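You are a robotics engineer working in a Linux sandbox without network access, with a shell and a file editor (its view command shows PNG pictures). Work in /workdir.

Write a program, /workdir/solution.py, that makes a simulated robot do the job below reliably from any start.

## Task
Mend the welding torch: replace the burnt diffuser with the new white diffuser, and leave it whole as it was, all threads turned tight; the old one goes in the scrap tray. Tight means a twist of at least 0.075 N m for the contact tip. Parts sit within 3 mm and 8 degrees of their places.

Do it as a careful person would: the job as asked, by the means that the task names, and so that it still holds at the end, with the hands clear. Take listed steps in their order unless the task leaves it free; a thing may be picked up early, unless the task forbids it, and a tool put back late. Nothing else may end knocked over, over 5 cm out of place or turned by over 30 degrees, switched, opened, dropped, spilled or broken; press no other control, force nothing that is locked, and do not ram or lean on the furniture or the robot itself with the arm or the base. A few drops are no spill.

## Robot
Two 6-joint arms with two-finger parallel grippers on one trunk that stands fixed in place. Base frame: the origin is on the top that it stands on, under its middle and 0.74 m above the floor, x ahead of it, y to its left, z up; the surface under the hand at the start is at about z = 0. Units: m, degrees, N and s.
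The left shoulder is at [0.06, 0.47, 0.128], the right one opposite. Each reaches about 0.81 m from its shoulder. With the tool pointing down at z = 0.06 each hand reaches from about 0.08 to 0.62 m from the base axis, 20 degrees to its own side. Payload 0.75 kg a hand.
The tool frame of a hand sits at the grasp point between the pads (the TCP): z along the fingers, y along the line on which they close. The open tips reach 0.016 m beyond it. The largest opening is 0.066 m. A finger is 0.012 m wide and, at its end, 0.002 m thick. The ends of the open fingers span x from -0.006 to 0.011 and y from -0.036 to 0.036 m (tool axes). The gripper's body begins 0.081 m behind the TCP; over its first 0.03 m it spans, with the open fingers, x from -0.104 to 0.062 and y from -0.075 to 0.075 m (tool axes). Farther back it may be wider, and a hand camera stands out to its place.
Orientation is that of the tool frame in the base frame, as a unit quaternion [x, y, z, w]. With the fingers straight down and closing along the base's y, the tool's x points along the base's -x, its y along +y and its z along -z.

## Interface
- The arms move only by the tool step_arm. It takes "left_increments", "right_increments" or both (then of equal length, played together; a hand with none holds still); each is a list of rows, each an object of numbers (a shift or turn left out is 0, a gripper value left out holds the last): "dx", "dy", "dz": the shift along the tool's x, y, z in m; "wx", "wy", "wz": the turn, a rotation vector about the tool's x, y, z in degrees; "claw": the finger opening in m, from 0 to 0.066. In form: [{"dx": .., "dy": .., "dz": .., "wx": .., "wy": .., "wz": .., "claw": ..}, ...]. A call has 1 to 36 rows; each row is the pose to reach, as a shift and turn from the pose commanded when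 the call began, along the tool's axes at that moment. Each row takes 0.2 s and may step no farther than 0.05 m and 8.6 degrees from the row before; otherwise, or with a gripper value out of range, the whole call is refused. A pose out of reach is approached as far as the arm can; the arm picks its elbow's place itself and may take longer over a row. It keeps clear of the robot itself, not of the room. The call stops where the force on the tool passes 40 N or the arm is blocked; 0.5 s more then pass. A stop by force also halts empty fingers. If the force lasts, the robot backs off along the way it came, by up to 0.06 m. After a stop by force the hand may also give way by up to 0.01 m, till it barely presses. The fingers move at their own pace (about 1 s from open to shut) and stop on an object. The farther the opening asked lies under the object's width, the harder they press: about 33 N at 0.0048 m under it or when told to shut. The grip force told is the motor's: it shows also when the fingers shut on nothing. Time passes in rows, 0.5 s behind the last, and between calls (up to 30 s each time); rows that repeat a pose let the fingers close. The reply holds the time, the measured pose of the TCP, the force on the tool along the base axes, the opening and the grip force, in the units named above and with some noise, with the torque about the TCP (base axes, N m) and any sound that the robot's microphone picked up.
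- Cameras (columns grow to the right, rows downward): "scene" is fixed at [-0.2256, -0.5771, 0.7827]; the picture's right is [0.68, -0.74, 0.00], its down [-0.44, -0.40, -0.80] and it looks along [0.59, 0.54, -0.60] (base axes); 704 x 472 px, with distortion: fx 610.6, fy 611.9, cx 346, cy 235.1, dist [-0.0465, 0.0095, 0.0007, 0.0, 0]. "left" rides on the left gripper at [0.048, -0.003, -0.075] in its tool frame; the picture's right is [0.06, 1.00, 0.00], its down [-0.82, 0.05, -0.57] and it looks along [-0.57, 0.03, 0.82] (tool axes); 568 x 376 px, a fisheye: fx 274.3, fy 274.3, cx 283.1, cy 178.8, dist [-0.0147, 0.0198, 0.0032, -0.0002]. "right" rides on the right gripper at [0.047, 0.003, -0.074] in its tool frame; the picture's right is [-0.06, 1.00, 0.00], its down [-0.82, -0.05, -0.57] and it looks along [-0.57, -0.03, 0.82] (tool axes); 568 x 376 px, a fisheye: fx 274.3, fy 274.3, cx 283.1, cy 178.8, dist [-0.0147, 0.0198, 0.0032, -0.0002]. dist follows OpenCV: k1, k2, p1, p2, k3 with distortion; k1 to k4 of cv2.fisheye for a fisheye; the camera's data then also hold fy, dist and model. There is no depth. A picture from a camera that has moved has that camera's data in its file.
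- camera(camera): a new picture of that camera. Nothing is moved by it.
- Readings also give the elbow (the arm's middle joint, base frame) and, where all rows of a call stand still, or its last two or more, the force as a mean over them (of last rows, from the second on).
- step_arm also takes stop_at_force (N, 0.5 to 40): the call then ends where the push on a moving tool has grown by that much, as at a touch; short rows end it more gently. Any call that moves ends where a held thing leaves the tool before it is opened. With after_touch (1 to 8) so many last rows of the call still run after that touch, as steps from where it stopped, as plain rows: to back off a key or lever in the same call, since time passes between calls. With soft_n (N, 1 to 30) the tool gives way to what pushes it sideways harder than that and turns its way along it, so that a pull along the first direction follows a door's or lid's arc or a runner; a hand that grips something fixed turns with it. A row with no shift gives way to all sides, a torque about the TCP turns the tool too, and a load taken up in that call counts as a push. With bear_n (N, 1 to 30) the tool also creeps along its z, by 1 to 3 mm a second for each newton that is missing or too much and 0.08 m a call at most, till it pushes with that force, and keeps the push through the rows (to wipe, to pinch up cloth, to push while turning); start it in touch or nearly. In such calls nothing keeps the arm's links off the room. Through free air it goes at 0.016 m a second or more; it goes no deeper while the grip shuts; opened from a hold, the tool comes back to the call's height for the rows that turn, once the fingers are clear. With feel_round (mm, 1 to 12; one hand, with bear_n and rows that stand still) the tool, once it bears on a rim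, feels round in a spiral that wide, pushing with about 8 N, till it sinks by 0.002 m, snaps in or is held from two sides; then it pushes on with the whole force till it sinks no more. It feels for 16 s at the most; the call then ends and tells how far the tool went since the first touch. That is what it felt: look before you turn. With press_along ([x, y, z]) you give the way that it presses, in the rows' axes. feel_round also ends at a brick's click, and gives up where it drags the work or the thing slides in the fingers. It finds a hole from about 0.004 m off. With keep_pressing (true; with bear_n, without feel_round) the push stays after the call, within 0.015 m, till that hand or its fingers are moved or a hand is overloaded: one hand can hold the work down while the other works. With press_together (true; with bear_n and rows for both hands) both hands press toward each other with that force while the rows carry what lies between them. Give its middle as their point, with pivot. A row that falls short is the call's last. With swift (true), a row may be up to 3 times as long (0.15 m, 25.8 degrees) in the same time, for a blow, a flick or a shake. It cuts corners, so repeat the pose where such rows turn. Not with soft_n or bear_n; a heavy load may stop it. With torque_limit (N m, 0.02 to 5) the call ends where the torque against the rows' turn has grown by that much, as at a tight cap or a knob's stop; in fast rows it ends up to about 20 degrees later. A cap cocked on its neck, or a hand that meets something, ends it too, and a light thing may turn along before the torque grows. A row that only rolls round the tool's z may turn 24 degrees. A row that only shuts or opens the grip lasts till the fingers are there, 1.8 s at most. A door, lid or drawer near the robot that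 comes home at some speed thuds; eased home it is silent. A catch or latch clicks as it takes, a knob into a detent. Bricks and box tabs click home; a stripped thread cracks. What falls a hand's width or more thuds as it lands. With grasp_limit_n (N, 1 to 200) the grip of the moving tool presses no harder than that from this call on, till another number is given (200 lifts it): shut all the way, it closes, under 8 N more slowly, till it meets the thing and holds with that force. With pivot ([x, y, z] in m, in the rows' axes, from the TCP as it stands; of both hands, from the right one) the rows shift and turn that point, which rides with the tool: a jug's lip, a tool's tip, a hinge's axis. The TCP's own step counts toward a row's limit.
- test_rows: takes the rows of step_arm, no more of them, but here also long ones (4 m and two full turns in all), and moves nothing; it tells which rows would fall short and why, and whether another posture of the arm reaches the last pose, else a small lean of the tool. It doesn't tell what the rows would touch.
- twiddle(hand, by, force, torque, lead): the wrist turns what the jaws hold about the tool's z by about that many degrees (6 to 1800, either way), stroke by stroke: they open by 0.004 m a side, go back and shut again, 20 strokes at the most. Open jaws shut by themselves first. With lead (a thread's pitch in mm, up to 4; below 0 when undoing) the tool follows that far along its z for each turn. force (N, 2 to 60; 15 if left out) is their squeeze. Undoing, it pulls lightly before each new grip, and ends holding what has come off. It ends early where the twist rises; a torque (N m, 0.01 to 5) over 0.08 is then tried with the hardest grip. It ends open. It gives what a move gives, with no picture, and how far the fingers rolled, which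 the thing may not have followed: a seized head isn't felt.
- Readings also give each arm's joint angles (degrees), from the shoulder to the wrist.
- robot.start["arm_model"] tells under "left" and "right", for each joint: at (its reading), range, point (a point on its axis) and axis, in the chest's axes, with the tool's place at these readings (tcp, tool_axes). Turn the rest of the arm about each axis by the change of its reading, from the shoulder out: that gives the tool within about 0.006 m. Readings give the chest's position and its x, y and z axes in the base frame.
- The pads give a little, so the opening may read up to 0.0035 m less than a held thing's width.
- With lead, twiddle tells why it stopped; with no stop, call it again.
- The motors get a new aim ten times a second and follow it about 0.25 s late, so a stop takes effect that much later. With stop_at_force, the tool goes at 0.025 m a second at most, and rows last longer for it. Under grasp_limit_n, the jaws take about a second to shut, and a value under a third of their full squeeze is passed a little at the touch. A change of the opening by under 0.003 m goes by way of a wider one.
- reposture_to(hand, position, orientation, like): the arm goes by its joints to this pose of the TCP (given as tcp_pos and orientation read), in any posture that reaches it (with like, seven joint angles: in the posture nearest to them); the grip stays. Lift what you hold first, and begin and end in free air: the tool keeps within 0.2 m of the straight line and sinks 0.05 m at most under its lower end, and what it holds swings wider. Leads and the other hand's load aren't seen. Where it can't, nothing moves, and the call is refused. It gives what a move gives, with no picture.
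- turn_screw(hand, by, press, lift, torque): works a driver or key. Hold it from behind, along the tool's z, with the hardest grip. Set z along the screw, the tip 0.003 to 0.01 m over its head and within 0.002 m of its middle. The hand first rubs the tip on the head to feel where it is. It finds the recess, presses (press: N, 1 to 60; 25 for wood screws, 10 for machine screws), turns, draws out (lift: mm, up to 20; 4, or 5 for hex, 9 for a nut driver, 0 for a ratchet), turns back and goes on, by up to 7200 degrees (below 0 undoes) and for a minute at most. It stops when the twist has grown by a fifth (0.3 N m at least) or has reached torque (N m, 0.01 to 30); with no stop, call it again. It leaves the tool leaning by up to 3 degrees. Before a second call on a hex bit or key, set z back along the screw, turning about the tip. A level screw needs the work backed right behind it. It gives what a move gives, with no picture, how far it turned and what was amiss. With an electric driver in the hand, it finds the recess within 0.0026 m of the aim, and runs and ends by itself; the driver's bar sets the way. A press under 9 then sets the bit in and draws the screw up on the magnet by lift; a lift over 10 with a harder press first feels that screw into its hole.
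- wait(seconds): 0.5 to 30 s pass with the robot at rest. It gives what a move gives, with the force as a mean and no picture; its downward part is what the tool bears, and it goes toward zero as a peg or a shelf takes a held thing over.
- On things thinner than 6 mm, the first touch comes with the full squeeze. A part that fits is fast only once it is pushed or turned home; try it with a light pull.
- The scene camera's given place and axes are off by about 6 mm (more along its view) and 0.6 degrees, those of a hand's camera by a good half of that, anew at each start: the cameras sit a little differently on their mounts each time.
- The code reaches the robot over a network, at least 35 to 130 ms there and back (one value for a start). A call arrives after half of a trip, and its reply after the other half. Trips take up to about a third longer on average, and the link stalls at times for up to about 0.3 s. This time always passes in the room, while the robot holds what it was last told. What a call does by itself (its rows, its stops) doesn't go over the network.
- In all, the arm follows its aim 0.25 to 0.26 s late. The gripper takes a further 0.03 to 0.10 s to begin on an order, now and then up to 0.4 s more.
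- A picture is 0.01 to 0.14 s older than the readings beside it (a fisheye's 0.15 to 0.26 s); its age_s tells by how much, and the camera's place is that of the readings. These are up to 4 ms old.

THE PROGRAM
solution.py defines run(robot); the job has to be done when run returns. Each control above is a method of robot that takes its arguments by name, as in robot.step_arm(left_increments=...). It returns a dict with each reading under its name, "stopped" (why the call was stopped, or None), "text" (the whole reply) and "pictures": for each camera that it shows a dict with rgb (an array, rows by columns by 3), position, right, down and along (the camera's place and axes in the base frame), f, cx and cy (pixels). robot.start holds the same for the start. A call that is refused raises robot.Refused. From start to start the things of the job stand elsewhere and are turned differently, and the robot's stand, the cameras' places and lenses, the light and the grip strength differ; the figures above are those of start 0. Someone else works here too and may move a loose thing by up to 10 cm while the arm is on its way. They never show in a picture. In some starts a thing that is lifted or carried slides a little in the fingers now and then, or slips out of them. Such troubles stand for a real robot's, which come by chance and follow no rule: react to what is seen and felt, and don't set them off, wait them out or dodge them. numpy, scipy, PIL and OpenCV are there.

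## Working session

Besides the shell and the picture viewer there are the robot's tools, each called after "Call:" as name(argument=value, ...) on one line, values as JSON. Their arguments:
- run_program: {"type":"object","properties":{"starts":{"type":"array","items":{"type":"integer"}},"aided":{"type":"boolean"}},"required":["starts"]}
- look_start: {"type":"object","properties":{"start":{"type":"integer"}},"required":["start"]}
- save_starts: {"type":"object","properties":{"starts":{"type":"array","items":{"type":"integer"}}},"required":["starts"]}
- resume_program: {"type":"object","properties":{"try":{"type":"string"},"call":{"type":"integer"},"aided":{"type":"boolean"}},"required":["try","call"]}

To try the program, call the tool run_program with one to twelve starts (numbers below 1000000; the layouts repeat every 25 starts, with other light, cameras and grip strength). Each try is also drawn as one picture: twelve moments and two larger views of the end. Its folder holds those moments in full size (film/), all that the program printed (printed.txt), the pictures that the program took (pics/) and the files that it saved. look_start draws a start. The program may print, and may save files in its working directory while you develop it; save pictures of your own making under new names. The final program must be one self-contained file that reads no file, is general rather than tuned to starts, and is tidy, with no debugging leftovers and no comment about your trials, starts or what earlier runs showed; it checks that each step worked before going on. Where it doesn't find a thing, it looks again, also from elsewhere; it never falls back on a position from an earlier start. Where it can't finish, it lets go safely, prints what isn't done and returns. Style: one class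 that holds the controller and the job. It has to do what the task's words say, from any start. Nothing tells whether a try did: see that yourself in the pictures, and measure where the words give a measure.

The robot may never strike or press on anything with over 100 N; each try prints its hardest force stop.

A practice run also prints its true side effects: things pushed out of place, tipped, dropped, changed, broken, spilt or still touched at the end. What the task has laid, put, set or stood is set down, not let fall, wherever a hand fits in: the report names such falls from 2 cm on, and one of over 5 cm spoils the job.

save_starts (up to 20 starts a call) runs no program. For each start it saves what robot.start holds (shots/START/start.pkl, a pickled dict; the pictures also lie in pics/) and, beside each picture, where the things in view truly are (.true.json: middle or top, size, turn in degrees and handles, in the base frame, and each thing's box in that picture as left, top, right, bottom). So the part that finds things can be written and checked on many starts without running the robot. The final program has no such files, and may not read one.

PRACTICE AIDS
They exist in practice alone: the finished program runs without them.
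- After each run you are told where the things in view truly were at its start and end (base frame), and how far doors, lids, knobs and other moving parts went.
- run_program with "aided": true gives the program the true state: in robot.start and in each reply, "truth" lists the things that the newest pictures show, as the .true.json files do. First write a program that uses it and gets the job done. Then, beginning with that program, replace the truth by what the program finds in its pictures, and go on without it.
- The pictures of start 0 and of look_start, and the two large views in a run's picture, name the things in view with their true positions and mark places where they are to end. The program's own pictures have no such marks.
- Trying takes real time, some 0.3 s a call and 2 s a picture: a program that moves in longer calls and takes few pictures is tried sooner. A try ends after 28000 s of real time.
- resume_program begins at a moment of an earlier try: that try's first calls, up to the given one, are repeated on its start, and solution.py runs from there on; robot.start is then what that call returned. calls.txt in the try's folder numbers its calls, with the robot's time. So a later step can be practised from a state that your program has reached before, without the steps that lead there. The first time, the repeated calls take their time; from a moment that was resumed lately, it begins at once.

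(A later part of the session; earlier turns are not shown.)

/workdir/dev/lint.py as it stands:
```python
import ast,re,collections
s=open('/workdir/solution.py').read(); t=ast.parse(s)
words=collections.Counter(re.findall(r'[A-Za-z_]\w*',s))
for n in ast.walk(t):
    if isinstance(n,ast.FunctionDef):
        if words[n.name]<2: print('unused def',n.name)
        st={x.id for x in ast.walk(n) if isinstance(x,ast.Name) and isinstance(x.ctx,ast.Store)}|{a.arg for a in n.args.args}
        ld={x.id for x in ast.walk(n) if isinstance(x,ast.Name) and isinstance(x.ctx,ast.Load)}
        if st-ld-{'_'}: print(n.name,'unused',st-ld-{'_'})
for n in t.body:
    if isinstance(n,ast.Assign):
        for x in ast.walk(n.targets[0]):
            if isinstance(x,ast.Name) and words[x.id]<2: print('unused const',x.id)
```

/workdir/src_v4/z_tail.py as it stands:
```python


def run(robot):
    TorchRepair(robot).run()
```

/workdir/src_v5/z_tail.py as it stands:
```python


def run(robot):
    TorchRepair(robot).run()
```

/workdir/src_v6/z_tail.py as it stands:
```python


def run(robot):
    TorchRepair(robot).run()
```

View /workdir/runs/045_start194/film.png

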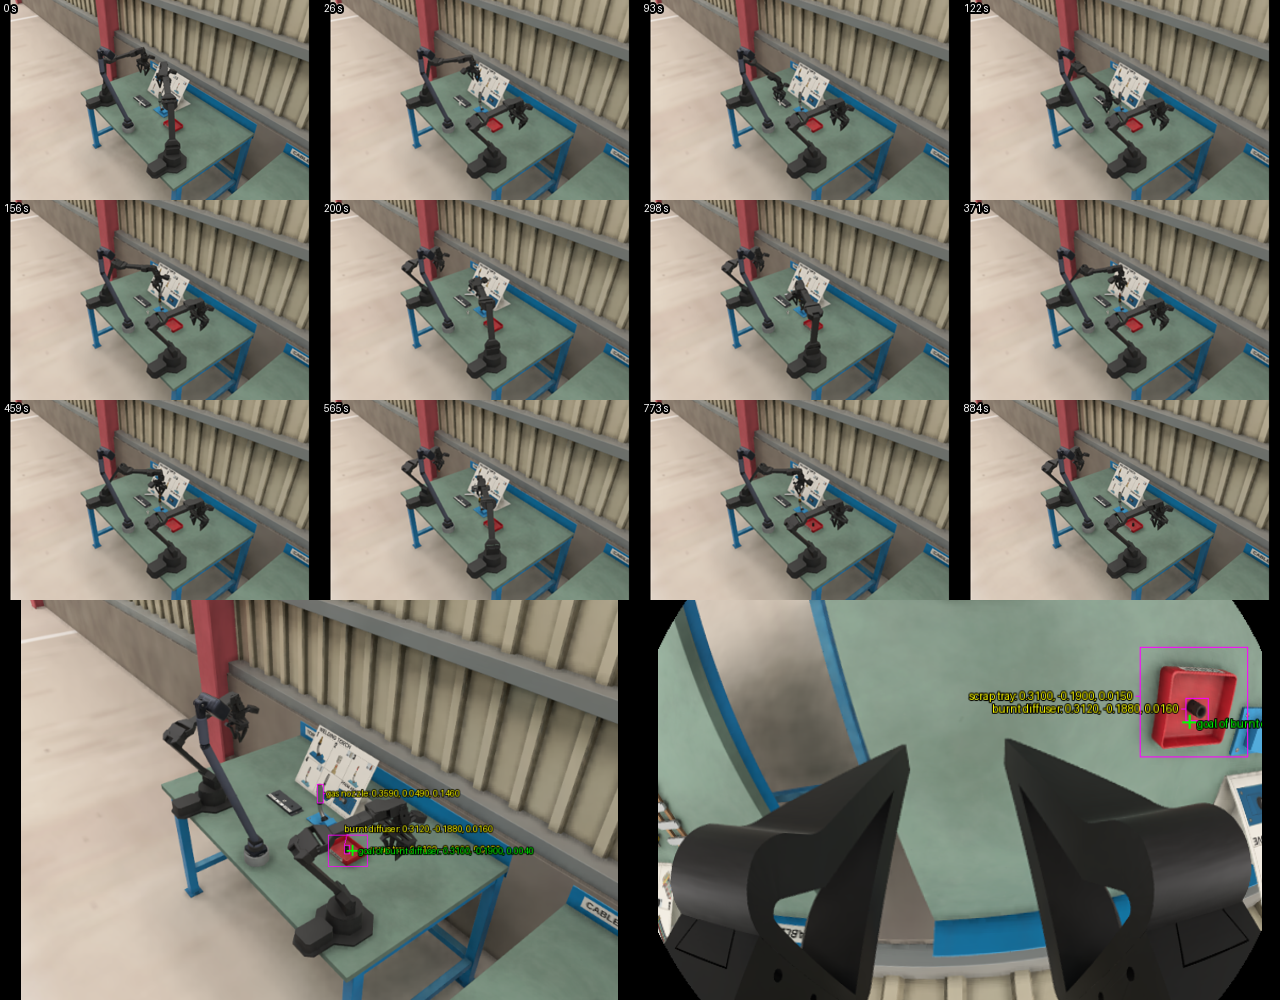

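View /workdir/runs/045_start100/film.png

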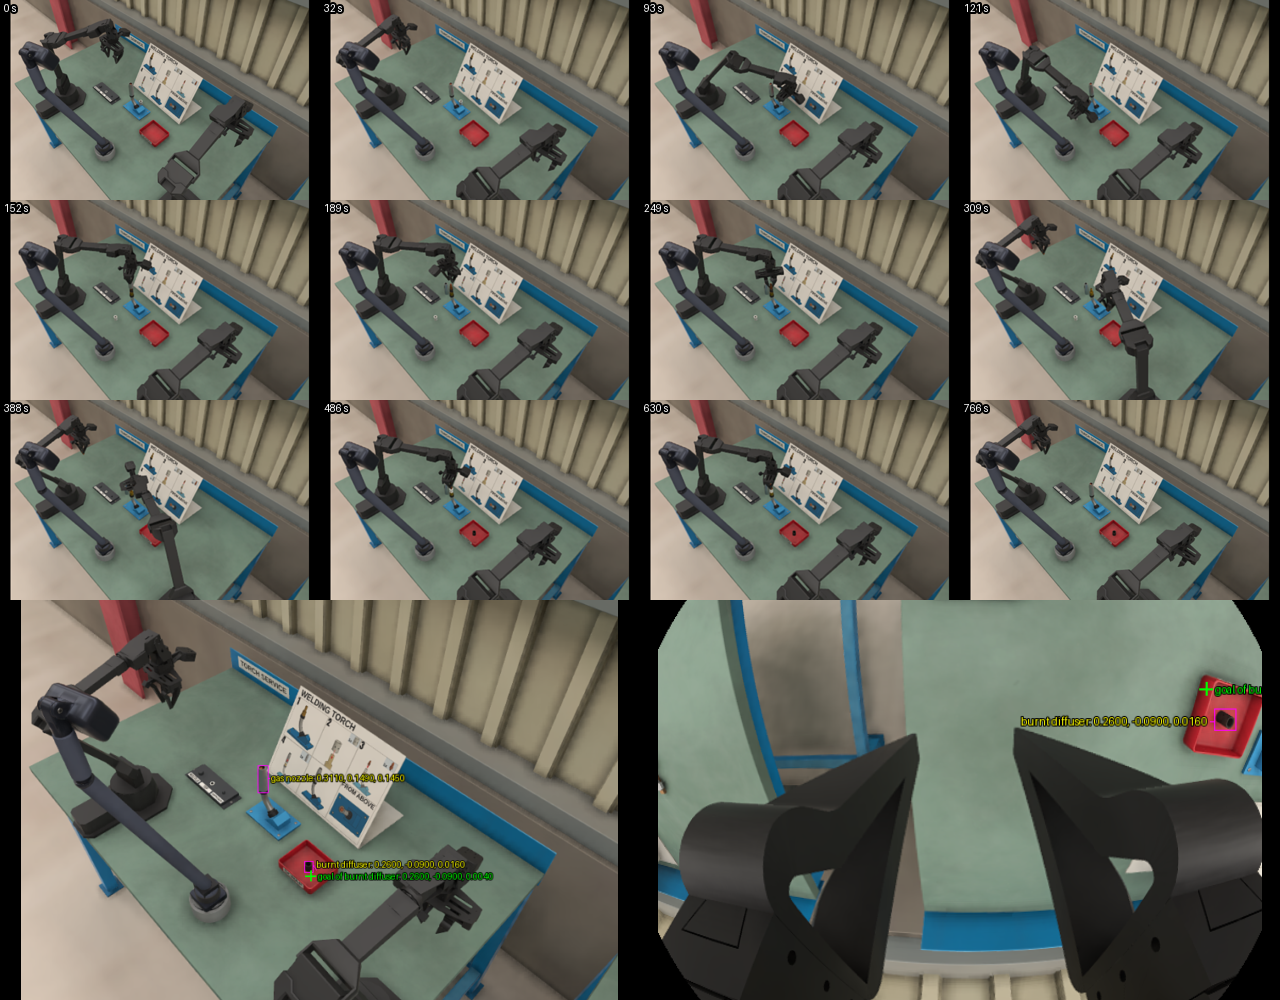

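```bash
cd /workdir && python3 dev/build.py final && python3 dev/lint.py; wc -l solution.py; grep -n "note(\|mark(\|open(\|pickle\|imwrite\|truth\|\.save\|savez" solution.py; awk 'length>120' solution.py | wc -l
```

```text
1576 lines
unused def __init__
1575 solution.py
0
```

```bash
cd /workdir && sed -n 1,420p solution.py
```

```text
"""Mend a welding torch with two arms: swap its burnt diffuser for the new white one.

Places are given in the torch's frame: the origin is on the table under the torch's head, z points up
and y toward the parts rack. A part's own frame has its origin in the middle of its lower end and z
along its axis. Every thing is modelled as a few convex pieces, which serve both to find it in the
hand cameras' pictures and to keep the hands clear of it.
"""
from itertools import chain, product
from types import SimpleNamespace

import cv2
import numpy as np
from numpy.linalg import inv, norm
from scipy.spatial import ConvexHull
from scipy.spatial.distance import cdist

UP = np.array([0.0, 0.0, 1.0])
STILL = np.eye(4)


def unit(v):
    return v / (norm(v, axis=-1, keepdims=True) + 1e-12)


def rot(vector):
    return cv2.Rodrigues(np.asarray(vector, float))[0]


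def rotvec(matrix):
    return cv2.Rodrigues(np.ascontiguousarray(matrix[:3, :3]))[0].ravel()


def frame(origin=(0, 0, 0), axes=np.eye(3)):
    pose = np.eye(4)
    pose[:3, :3], pose[:3, 3] = axes, origin
    return pose


def spin(degrees, axis=2):
    return frame(axes=rot(np.radians(degrees) * np.eye(3)[axis]))


def nudge(change):
    """The pose that a rotation vector and a shift, six numbers in all, stand for."""
    return frame(change[3:6], rot(change[:3]))


def apply(pose, points):
    return np.asarray(points) @ pose[:3, :3].T + pose[:3, 3]


def gap(start, end):
    """The rotation vector and the shift that lead from one pose to another."""
    return np.r_[rotvec(end[:3, :3] @ start[:3, :3].T), end[:3, 3] - start[:3, 3]]


def tool(place, heading, lean=0.0):
    """A tool pose whose camera faces the heading, with the fingers tipped that way from straight down."""
    return frame(place) @ spin(heading) @ spin(180 - lean, 1)


def tones(rgb):
    """Colours on a scale on which the light's tint is an offset and its brightness counts little."""
    logs = np.log(np.asarray(rgb, np.float32) + 8)
    return logs - 0.6 * logs.mean(-1, keepdims=True)


def piece(points, colour=None, solid=True):
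    """A convex piece of a thing. One without a colour only hides what lies behind it."""
    points = np.array(points, float)
    planes = np.unique(ConvexHull(points).equations.round(6), axis=0) if solid else None
    return SimpleNamespace(points=points, colour=colour, planes=planes)


def block(xs, ys, zs, colour=None):
    return piece(list(product(xs, ys, zs)), colour, solid=len(zs) > 1)


def lathe(profile, colour=None, at=(0, 0), sides=24):
    """A turned piece with the given (radius, height) profile; a single pair gives a flat disc."""
    angles = np.arange(sides) * 2 * np.pi / sides
    points = [(at[0] + r * np.cos(a), at[1] + r * np.sin(a), z) for r, z in profile for a in angles]
    return piece(points, colour, solid=len(profile) > 1)


def rod(start, end, radius):
    corners = unit(np.array([p for p in product((-1, 0, 1), repeat=3) if any(p)], float)) * radius
    return piece(np.vstack([corners + start, corners + end]))


def outside(pieces, points):
    """How far each point is, at least, from the nearest of the solid pieces."""
    return np.min([(p.planes[:, :3] @ points.T + p.planes[:, 3:]).max(0) for p in pieces if p.planes is not None], 0)


TABLE, BLUE, SLATE, PAPER = (135, 170, 150), (80, 165, 225), (80, 82, 92), (235, 240, 238)
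BLACK, HOLE, STEEL, RED = (45, 48, 50), (25, 22, 18), (205, 205, 205), (190, 45, 60)
BRASS, BRIGHT_BRASS, COPPER = (120, 115, 55), (225, 205, 115), (140, 80, 42)


def diffuser(side, end, bore):
    return [lathe([(0.01, 0), (0.01, 0.024)], side)] + [
        lathe([(r, z)], colour) for z in (0, 0.024) for r, colour in ((0.01, end), (0.007, bore))]


def nozzle(side):
    return [lathe([(0.0135, 0), (0.0135, 0.062), (0.0102, 0.084)], side), lathe([(0.0115, 0)], HOLE),
            lathe([(0.01, 0.084)], (165, 165, 165)), lathe([(0.0079, 0.084)], HOLE)]


SHAPES = {
    "base": [block((-0.0448, 0.0448), (-0.11, 0.0396), (0, 0.008), BLUE),
             block((-0.0853, -0.0147), (0.0965, 0.304), (0, 0.003), SLATE),
             block((-0.0853, -0.0147), (0.11, 0.2905), (0, 0.014), SLATE),
             *[lathe([(0.0037, 0.0092)], STEEL, at) for at in product((-0.033, 0.033), (-0.0986, 0.028))],
             *[block((-0.083, -0.0694), (y - 0.0273, y + 0.0273), (0.0142,), PAPER) for y in (0.1401, 0.2003, 0.2605)],
             lathe([(0.0077, 0.0142)], PAPER, (-0.05, 0.2003)),
             lathe([(0.0042, 0.0142)], HOLE, (-0.05, 0.2003)),
             lathe([(0.005, 0.014), (0.005, 0.025)], None, (-0.05, 0.1401), 8),
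             lathe([(0.009, 0.014), (0.009, 0.025)], None, (-0.05, 0.2605), 8)],
    "torch": [piece([(x, y, z) for x in (-0.024, 0.024)
                     for y, z in ((-0.088, 0.008), (-0.088, 0.034), (-0.056, 0.034), (-0.024, 0.008))]),
              rod((0, -0.040, 0.030), (0, -0.036, 0.034), 0.0145),
              rod((0, -0.033, 0.038), (0, -0.008, 0.066), 0.010),
              rod((0, -0.008, 0.066), (0, 0, 0.082), 0.010),
              lathe([(0.0135, 0.090), (0.0135, 0.103)], BLACK),
              lathe([(0.011, 0.103), (0.011, 0.1235)], BRASS),
              lathe([(0.0104, 0.1245)], BRIGHT_BRASS),
              lathe([(0.006, 0.1245), (0.006, 0.1485)], BRASS),
              lathe([(0.0056, 0.1495)], BRIGHT_BRASS),
              lathe([(0.0045, 0.1495)], HOLE)],
    "nozzle": nozzle((100, 115, 108)),
    "lying nozzle": nozzle((185, 185, 188)),
    "tip": [lathe([(0.003, 0), (0.003, 0.0095)], COPPER),
            lathe([(0.00866, 0.0095), (0.00866, 0.025)], COPPER, sides=6),
            lathe([(0.006, 0.025), (0.006, 0.036), (0.0036, 0.045)], COPPER),
            lathe([(0.0034, 0.045)], (190, 110, 60))],
    "old diffuser": diffuser((48, 46, 46), (60, 58, 58), HOLE),
    "new diffuser": diffuser((185, 190, 190), (240, 242, 240), (110, 112, 112)),
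    "tray": [block((-0.0515, 0.0515), (-0.0615, 0.0615), (0, 0.004), RED)] + [
        piece([(x * (0.0515 + z / 10), y * (0.0615 + z / 10), z) for x in xs for y in ys for z in (0, 0.03)], RED)
        for wall in ((-1, -0.95), (0.95, 1)) for xs, ys in ((wall, (-1, 1)), ((-1, 1), wall))],
    "leaflet": [piece([(x, y, z) for x, z in ((0, 0), (0.135, 0.265), (0.193, 0)) for y in (-0.21, 0.21)])],
}
# Points on the leaflet's face, just inside its lower edge and its sides, and the same just outside.
LEAFLET_RIM = np.array([[(0.51 * z, y, z) for y, z in [(y, 0.012 * s) for y in np.linspace(-0.2, 0.2, 30)] + [
    (side * (0.21 - 0.01 * s), z) for side in (-1, 1) for z in np.linspace(0.01, 0.13, 8)]] for s in (1, -1)])
NOZZLE_MOUTH = [lathe([(radius, 0.084)]).points for radius in (0.0055, 0.0095)]  # points in it and on its rim

NOZZLE, TIP, OLD, NEW = "nozzle", "tip", "old diffuser", "new diffuser"
# Each part's size; where on its axis it is gripped, by which point of the pads; and on the torch the
# height of its seat and the height from which it is lowered.
PARTS = {
    NOZZLE: SimpleNamespace(width=0.027, length=0.084, hold=0.048, pad=(0.001, 0, 0.004), seat=0.103, entry=0.21),
    TIP: SimpleNamespace(width=0.015, length=0.045, hold=0.024, pad=(0.0, 0, 0.008), seat=0.140, entry=0.17),
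    OLD: SimpleNamespace(width=0.020, length=0.024, hold=0.0145, pad=(0.002, 0, 0.008), seat=0.125, entry=0.165),
    NEW: SimpleNamespace(width=0.020, length=0.024, hold=0.0145, pad=(0.002, 0, 0.008), seat=0.125, entry=0.165),
}
SEATS = {name: frame((0, 0, part.seat)) for name, part in PARTS.items()}
LYING = {name: frame((-part.length / 2, 0, part.width / 2)) @ spin(90, 1) @ spin(90) for name, part in PARTS.items()}
STEM_TOP = 0.1495
PITCH, THREAD = 0.00125, 0.0054  # of the tip's thread, and how deep it can go in
OVERRUN = 4.16  # a tip that has gone in by more turns than this has run past its seat
BINDING, TIGHT = 0.09, 0.24  # the twists, with the wrist's friction, at which the tip begins to bind and is tight
TIP_LOOSE = frame(UP * THREAD) @ SEATS[TIP]  # where the tip rests before its thread takes
SEEN, PLAIN = 0.6, 0.75  # the shares of a thing's outline that must be found to take it as seen, and as plainly seen
SPARE = 0.013  # by how much the jaws open wider than a part
LEANS = (0, 15, -15, 25, -25, 33, -33, -38, 42, -42, 50, 57, 64, 90, -90)  # between the fingers and a part's axis

# The hand, in the tool's frame. A finger's y counts outward from its pad.
FINGER = np.array([[(x, y, z) for x in xs for y in ys] for z, xs, ys in (
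    (0.016, (-0.002, 0.008), (0, 0.003)), (-0.026, (-0.018, 0.017), (0.002, 0.021)),
    (-0.065, (-0.029, 0.026), (0.004, 0.032)))])
HAND_BOXES = (((-0.024, 0.024), (-0.075, 0.075), (-0.105, -0.075)), ((-0.062, 0.062), (-0.03, 0.03), (-0.135, -0.081)),
              ((-0.104, -0.06), (-0.027, 0.027), (-0.11, -0.081)), ((-0.115, -0.06), (-0.027, 0.027), (-0.14, -0.09)))
FINGER_EDGES = np.array([[(-0.0208, 0.0052, -0.0358), (-0.002, -0.0001, 0.016)],
                         [(-0.002, -0.0001, 0.016), (0.0076, 0, 0.016)],
                         [(0.0083, 0.003, 0.0136), (0.0162, 0.0202, -0.0258)]])
FINGER_POINTS = np.vstack([*np.linspace(FINGER[0], FINGER[1], 18), *np.linspace(FINGER[1], FINGER[2], 7)])
FINGER_POINTS = np.vstack([FINGER_POINTS, (FINGER_POINTS[1::4] + FINGER_POINTS[3::4]) / 2])
HAND_POINTS = np.array([p for box in HAND_BOXES for p in product(
    *[np.linspace(a, b, 2 + int((b - a) / 0.016)) for a, b in box])
    if any(np.isclose(c, ends).any() for c, ends in zip(p, box))])

TRUNK = [lathe([(0.053, 0), (0.053, 0.05), (0.037, 0.11)], sides=12), rod((0, 0, 0.08), (-0.18, 0, 0.63), 0.024)]
STAND = [(0.11, 0), (0.11, 0.1), (0.085, 0.2), (0.04, 0.25)]  # the room that an arm's own foot and shoulder take
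WRIST, REACH = (0, 0, -0.2), 0.597  # the wrist in the tool's frame, and how far it may be from the shoulder
PULL_REACH = 0.55  # farther out than this, an arm is hardly strong enough to pull the nozzle off
JOINTS = [0, 1, 3, 4, 5, 6]  # the moving ones among the seven that are read
TOUCH, PULL = 9.5, 14  # the forces, downward and upward, that are more than the joints' friction
SIDE_FRICTION = 12  # how much more of it there is sideways
PUSH = 25  # the force that presses the nozzle home
STRAIN = 31  # the force, in whatever direction, at which a move gives up


def lies(place):
    return abs(place[2, 2]) < 0.5


def shape(name, place):
    """A thing's pieces. The polished nozzle mirrors the table while it stands and the lamps while it lies."""
    return SHAPES["lying nozzle" if name == NOZZLE and lies(place) else name]


def hand_points(opening):
    """Points on the hand's surface, and the room that each should have."""
    fingers = FINGER_POINTS + [0, opening / 2, 0]
    points = np.vstack([fingers, fingers * [1, -1, 1], HAND_POINTS])
    return points, np.interp(-points[:, 2], [-0.016, 0.03, 0.08], [0.0025, 0.006, 0.013])


class TorchRepair:
    """The controller of both arms and the job. A step that fails raises RuntimeError."""

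    def __init__(self, robot):
        self.robot = robot
        self.now = robot.start
        self.random = np.random.default_rng(0)
        self.arms = [self.describe_arm(name) for name in ("left", "right")]
        self.places = {}  # the known things that no hand holds
        self.handled = set()  # the parts that have been picked up
        self.last_seen, self.best_sighting = {}, {}
        self.troubles = []
        self.turner = self.helper = None  # the arm that screws the tip, and the other
        self.tight = False

    # ---- Arms ----

    def describe_arm(self, name):
        start = self.robot.start
        model, chest = start["arm_model"][name], np.array(start["chest position"])
        signs = np.array([1, 1, 1, 1, 1, 1] if name == "left" else [-1, 1, 1, -1, 1, -1])  # undo the mirroring
        arm = SimpleNamespace(
            name=name, signs=signs, at=np.radians(model["at"])[JOINTS] * signs,
            limits=np.radians(model["range"])[JOINTS], points=np.array(model["point"])[JOINTS] + chest,
            axes=unit(np.array(model["axis"])[JOINTS] * signs[:, None]),
            tool=frame(np.array(model["tcp"]) + chest, rot(rotvec(np.array(model["tool_axes"]).T))),
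            base=STILL, tied=False, part=None, grasp=None, resting=False, way_out=UP, bound_for=None, shunned=[])
        arm.stand = [lathe(STAND, at=arm.points[1][:2], sides=16)]
        # The estimated errors: six joint offsets, the camera's turn and shift on its mount, the base's shift.
        arm.error = np.zeros(15)
        arm.covariance = np.diag(np.r_[np.radians([3, 1.5, 1.5, 2.5, 2, 2]), [0.006] * 3, 0.002, 0.002, 0.004,
                                       0.05, 0.05, 0.003] ** 2)
        picture = start["pictures"][name]
        axes = np.array([picture["right"], picture["down"], picture["along"]]).T
        arm.aim = self.reading(arm)
        arm.mount = inv(arm.aim) @ frame(picture["position"], rot(rotvec(axes)))
        arm.seen_at = self.joints(arm)
        return arm

    def other(self, arm):
        return self.arms[arm is self.arms[0]]

    def reading(self, arm):
        *vector, scalar = self.now[arm.name + "_orientation"]
        turn = unit(np.array(vector, float)) * 2 * np.arctan2(norm(vector), scalar)
        return frame(self.now[arm.name + "_tcp_pos"], rot(turn))

    def opening(self, arm):
        return self.now[arm.name + "_grip_width"]

    def force(self, arm):
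        """The force on the tool in the torch's frame, the joints' friction included."""
        return arm.base[:3, :3] @ self.now.get(arm.name + "_mean force", self.now[arm.name + "_wrist_force"])

    def twist(self, arm):
        """The torque with which the tool is held back from a clockwise roll."""
        return -self.reading(arm)[:3, 2] @ self.now[arm.name + "_wrist_torque"]

    @staticmethod
    def forward(arm, q):
        """The tool's pose, its Jacobian and the joints' places in the robot's frame."""
        pose, points, axes = np.eye(4), np.empty((6, 3)), np.empty((6, 3))
        for i, (point, axis, angle) in enumerate(zip(arm.points, arm.axes, q - arm.at)):
            points[i], axes[i], turn = apply(pose, point), pose[:3, :3] @ axis, rot(axis * angle)
            pose = pose @ frame(point - turn @ point, turn)
        pose = pose @ arm.tool
        return pose, np.vstack([axes.T, np.cross(axes, pose[:3, 3] - points).T]), points

    def joints(self, arm):
        """The joint angles, sharpened by the finer reading of the tool's position."""
        q = np.radians(self.now[arm.name + "_joint angles"])[JOINTS] * arm.signs
        pose, jacobian, _ = self.forward(arm, q)
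        weights = np.repeat([1.0, 20.0], 3)
        slope = jacobian * weights[:, None]
        return q + np.linalg.solve(slope.T @ slope + 4 * np.eye(6), slope.T @ (weights * gap(pose, self.reading(arm))))

    def command(self, arm):
        """The joint angles that the arm was last told to take."""
        q = self.joints(arm)
        for _ in range(4):
            pose, jacobian, _ = self.forward(arm, q)
            q = q + np.linalg.solve(jacobian.T @ jacobian + 1e-6 * np.eye(6), jacobian.T @ gap(pose, arm.aim))
        return q

    def stiction(self, arm, q):
        """How far each joint's command must lie below (first row) or above it before friction lets it move."""
        outreach = norm((self.forward(arm, q)[2][4] - arm.points[1])[:2])
        return np.radians([[-0.14, -0.85 - 3.5 * outreach, -0.65, -0.06, -0.2, -0.1],
                           [0.14, 0.05 - 0.8 * outreach, -0.02, 0.06, 0.12, 0.1]])

    def pose(self, arm, q=None, error=None):
        """Where the tool truly is in the torch's frame."""
        q, error = self.joints(arm) if q is None else q, arm.error if error is None else error
        return frame(error[12:]) @ arm.base @ self.forward(arm, q + error[:6])[0]

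    @staticmethod
    def mount(arm, error=None):
        return arm.mount @ nudge((arm.error if error is None else error)[6:12])

    def camera(self, arm, q=None, error=None):
        return self.pose(arm, q, error) @ self.mount(arm, error)

    @staticmethod
    def shoulder(arm):
        return apply(arm.base, arm.points[1]) + arm.error[12:]

    def solve(self, arm, pose, q=None):
        """Joint angles that put the tool at a pose, the nearest to q if given; None if it's out of reach."""
        goal = inv(frame(arm.error[12:]) @ arm.base) @ pose
        wrist = apply(goal, WRIST) - arm.points[1]
        if norm(wrist) > REACH:
            return None
        if q is None:
            azimuth = np.arctan2(wrist[1], wrist[0])
            roll = np.arctan2(-goal[0, 1], goal[1, 1]) - azimuth
            q = np.array([-azimuth, 0.3, 1.1, 0, 1.2, (roll + np.pi) % (2 * np.pi) - np.pi])
        weights = np.repeat([0.2, 1.0], 3)
        for _ in range(25):
            at, jacobian, _ = self.forward(arm, q + arm.error[:6])
            miss, slope = weights * gap(at, goal), jacobian * weights[:, None]
            if norm(miss) < 2e-5:
                inside = (q > arm.limits[:, 0] + 0.1) & (q < arm.limits[:, 1] - 0.1)
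                return q if inside.all() and q[2] > 0.3 and q[4] > 0.3 else None
            change = np.linalg.solve(slope.T @ slope + 1e-5 * np.eye(6), slope.T @ miss)
            q = q + change * min(1, 0.5 / np.abs(change).max())
        return None

    def within_reach(self, arm, pose, point):
        """The pose, leant about a point of the tool just as far as the arm's length demands."""
        centre = apply(pose, point)
        axis = unit(np.cross(centre - self.shoulder(arm), UP))
        for angle in np.arange(0, 0.2, 0.005):
            leant = frame(centre, rot(axis * angle)) @ frame(-centre) @ pose
            if norm(apply(leant, WRIST) - self.shoulder(arm)) < REACH:
                break
        return leant

    # ---- Moving ----

    def drive(self, arm, commands, claw=None):
        """Takes the arm's command through the given joint angles."""
        poses, last = [], self.command(arm)
        for q in commands:
            for count in range(1, 200):
                steps = [self.forward(arm, q)[0] for q in np.linspace(last, q, count + 1)]
                gaps = np.array([gap(a, b) for a, b in zip(steps, steps[1:])])
                if norm(gaps[:, :3], axis=1).max() < np.radians(8) and norm(gaps[:, 3:], axis=1).max() < 0.04:
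                    break
            poses, last = poses + steps[1:], q
        for first in range(0, len(poses), 36):
            rows = []
            for pose in poses[first:first + 36]:
                change = inv(arm.aim) @ pose
                values = np.r_[change[:3, 3], np.degrees(rotvec(change))].tolist()
                rows.append(dict(zip(("dx", "dy", "dz", "wx", "wy", "wz"), values), **({"claw": claw} if claw else {})))
            self.now = self.robot.step_arm(**{arm.name + "_increments": rows})
            arm.aim = pose
            if self.stopped():
                raise RuntimeError("the %s arm was stopped" % arm.name)
        self.check_hold(arm)

    def stopped(self):
        """Tells whether the last move ended early, and if so takes up the arms' commands anew."""
        ended = bool(self.now["stopped"]) or "short" in self.now["text"]
        if ended:
            self.hold_still()
        return ended

    def hold_still(self):
        """Makes the place where each arm stands its command."""
        for arm in sorted(self.arms, key=lambda arm: arm.resting):
            arm.aim = self.reading(arm)
            turn = rotvec(arm.aim)
            self.now = self.robot.reposture_to(
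                hand=arm.name, position=arm.aim[:3, 3].tolist(), like=self.now[arm.name + "_joint angles"],
                orientation=np.r_[unit(turn) * np.sin(norm(turn) / 2), np.cos(norm(turn) / 2)].tolist())

    def jaws(self, arm, claw):
        self.now = self.robot.step_arm(**{arm.name + "_increments": [{"claw": claw}]})
        self.stopped()

    def roll(self, arm, degrees, pace=23, **options):
        """Rolls the hand, counterclockwise from above for degrees over 0. Tells whether it wasn't stopped."""
        calls = int(np.ceil(abs(degrees) / min(120, 36 * pace)))
        for _ in range(calls):
            angles = np.linspace(0, -degrees / calls, 1 + int(np.ceil(abs(degrees) / calls / pace)))[1:]
            rows = [{"wz": angle} for angle in angles.tolist()]
            self.now = self.robot.step_arm(**{arm.name + "_increments": rows}, **options)
            arm.aim = arm.aim @ spin(angles[-1])
            if self.stopped():
                return False
        return True

    def check_hold(self, arm):
        name = arm.part
        if name and self.opening(arm) < PARTS[name].width / 2:
            self.last_seen[name], arm.part = self.pose(arm)[:3, 3] * [1, 1, 0], None
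            raise RuntimeError("the %s slipped out of the fingers" % name)

    def relax(self, arm):
        """Takes away any push or pull without moving the arm."""
        q = self.joints(arm)
        self.drive(arm, [q + self.stiction(arm, q).mean(0)])

    def steer(self, arm, goal, point=(0, 0, 0)):
        """One short move that takes a point of the tool toward its place at the goal pose.

        A joint that has to turn back ends up less exactly, so it is left alone unless it is needed."""
        q, goal = self.joints(arm), self.within_reach(arm, goal, point)
```

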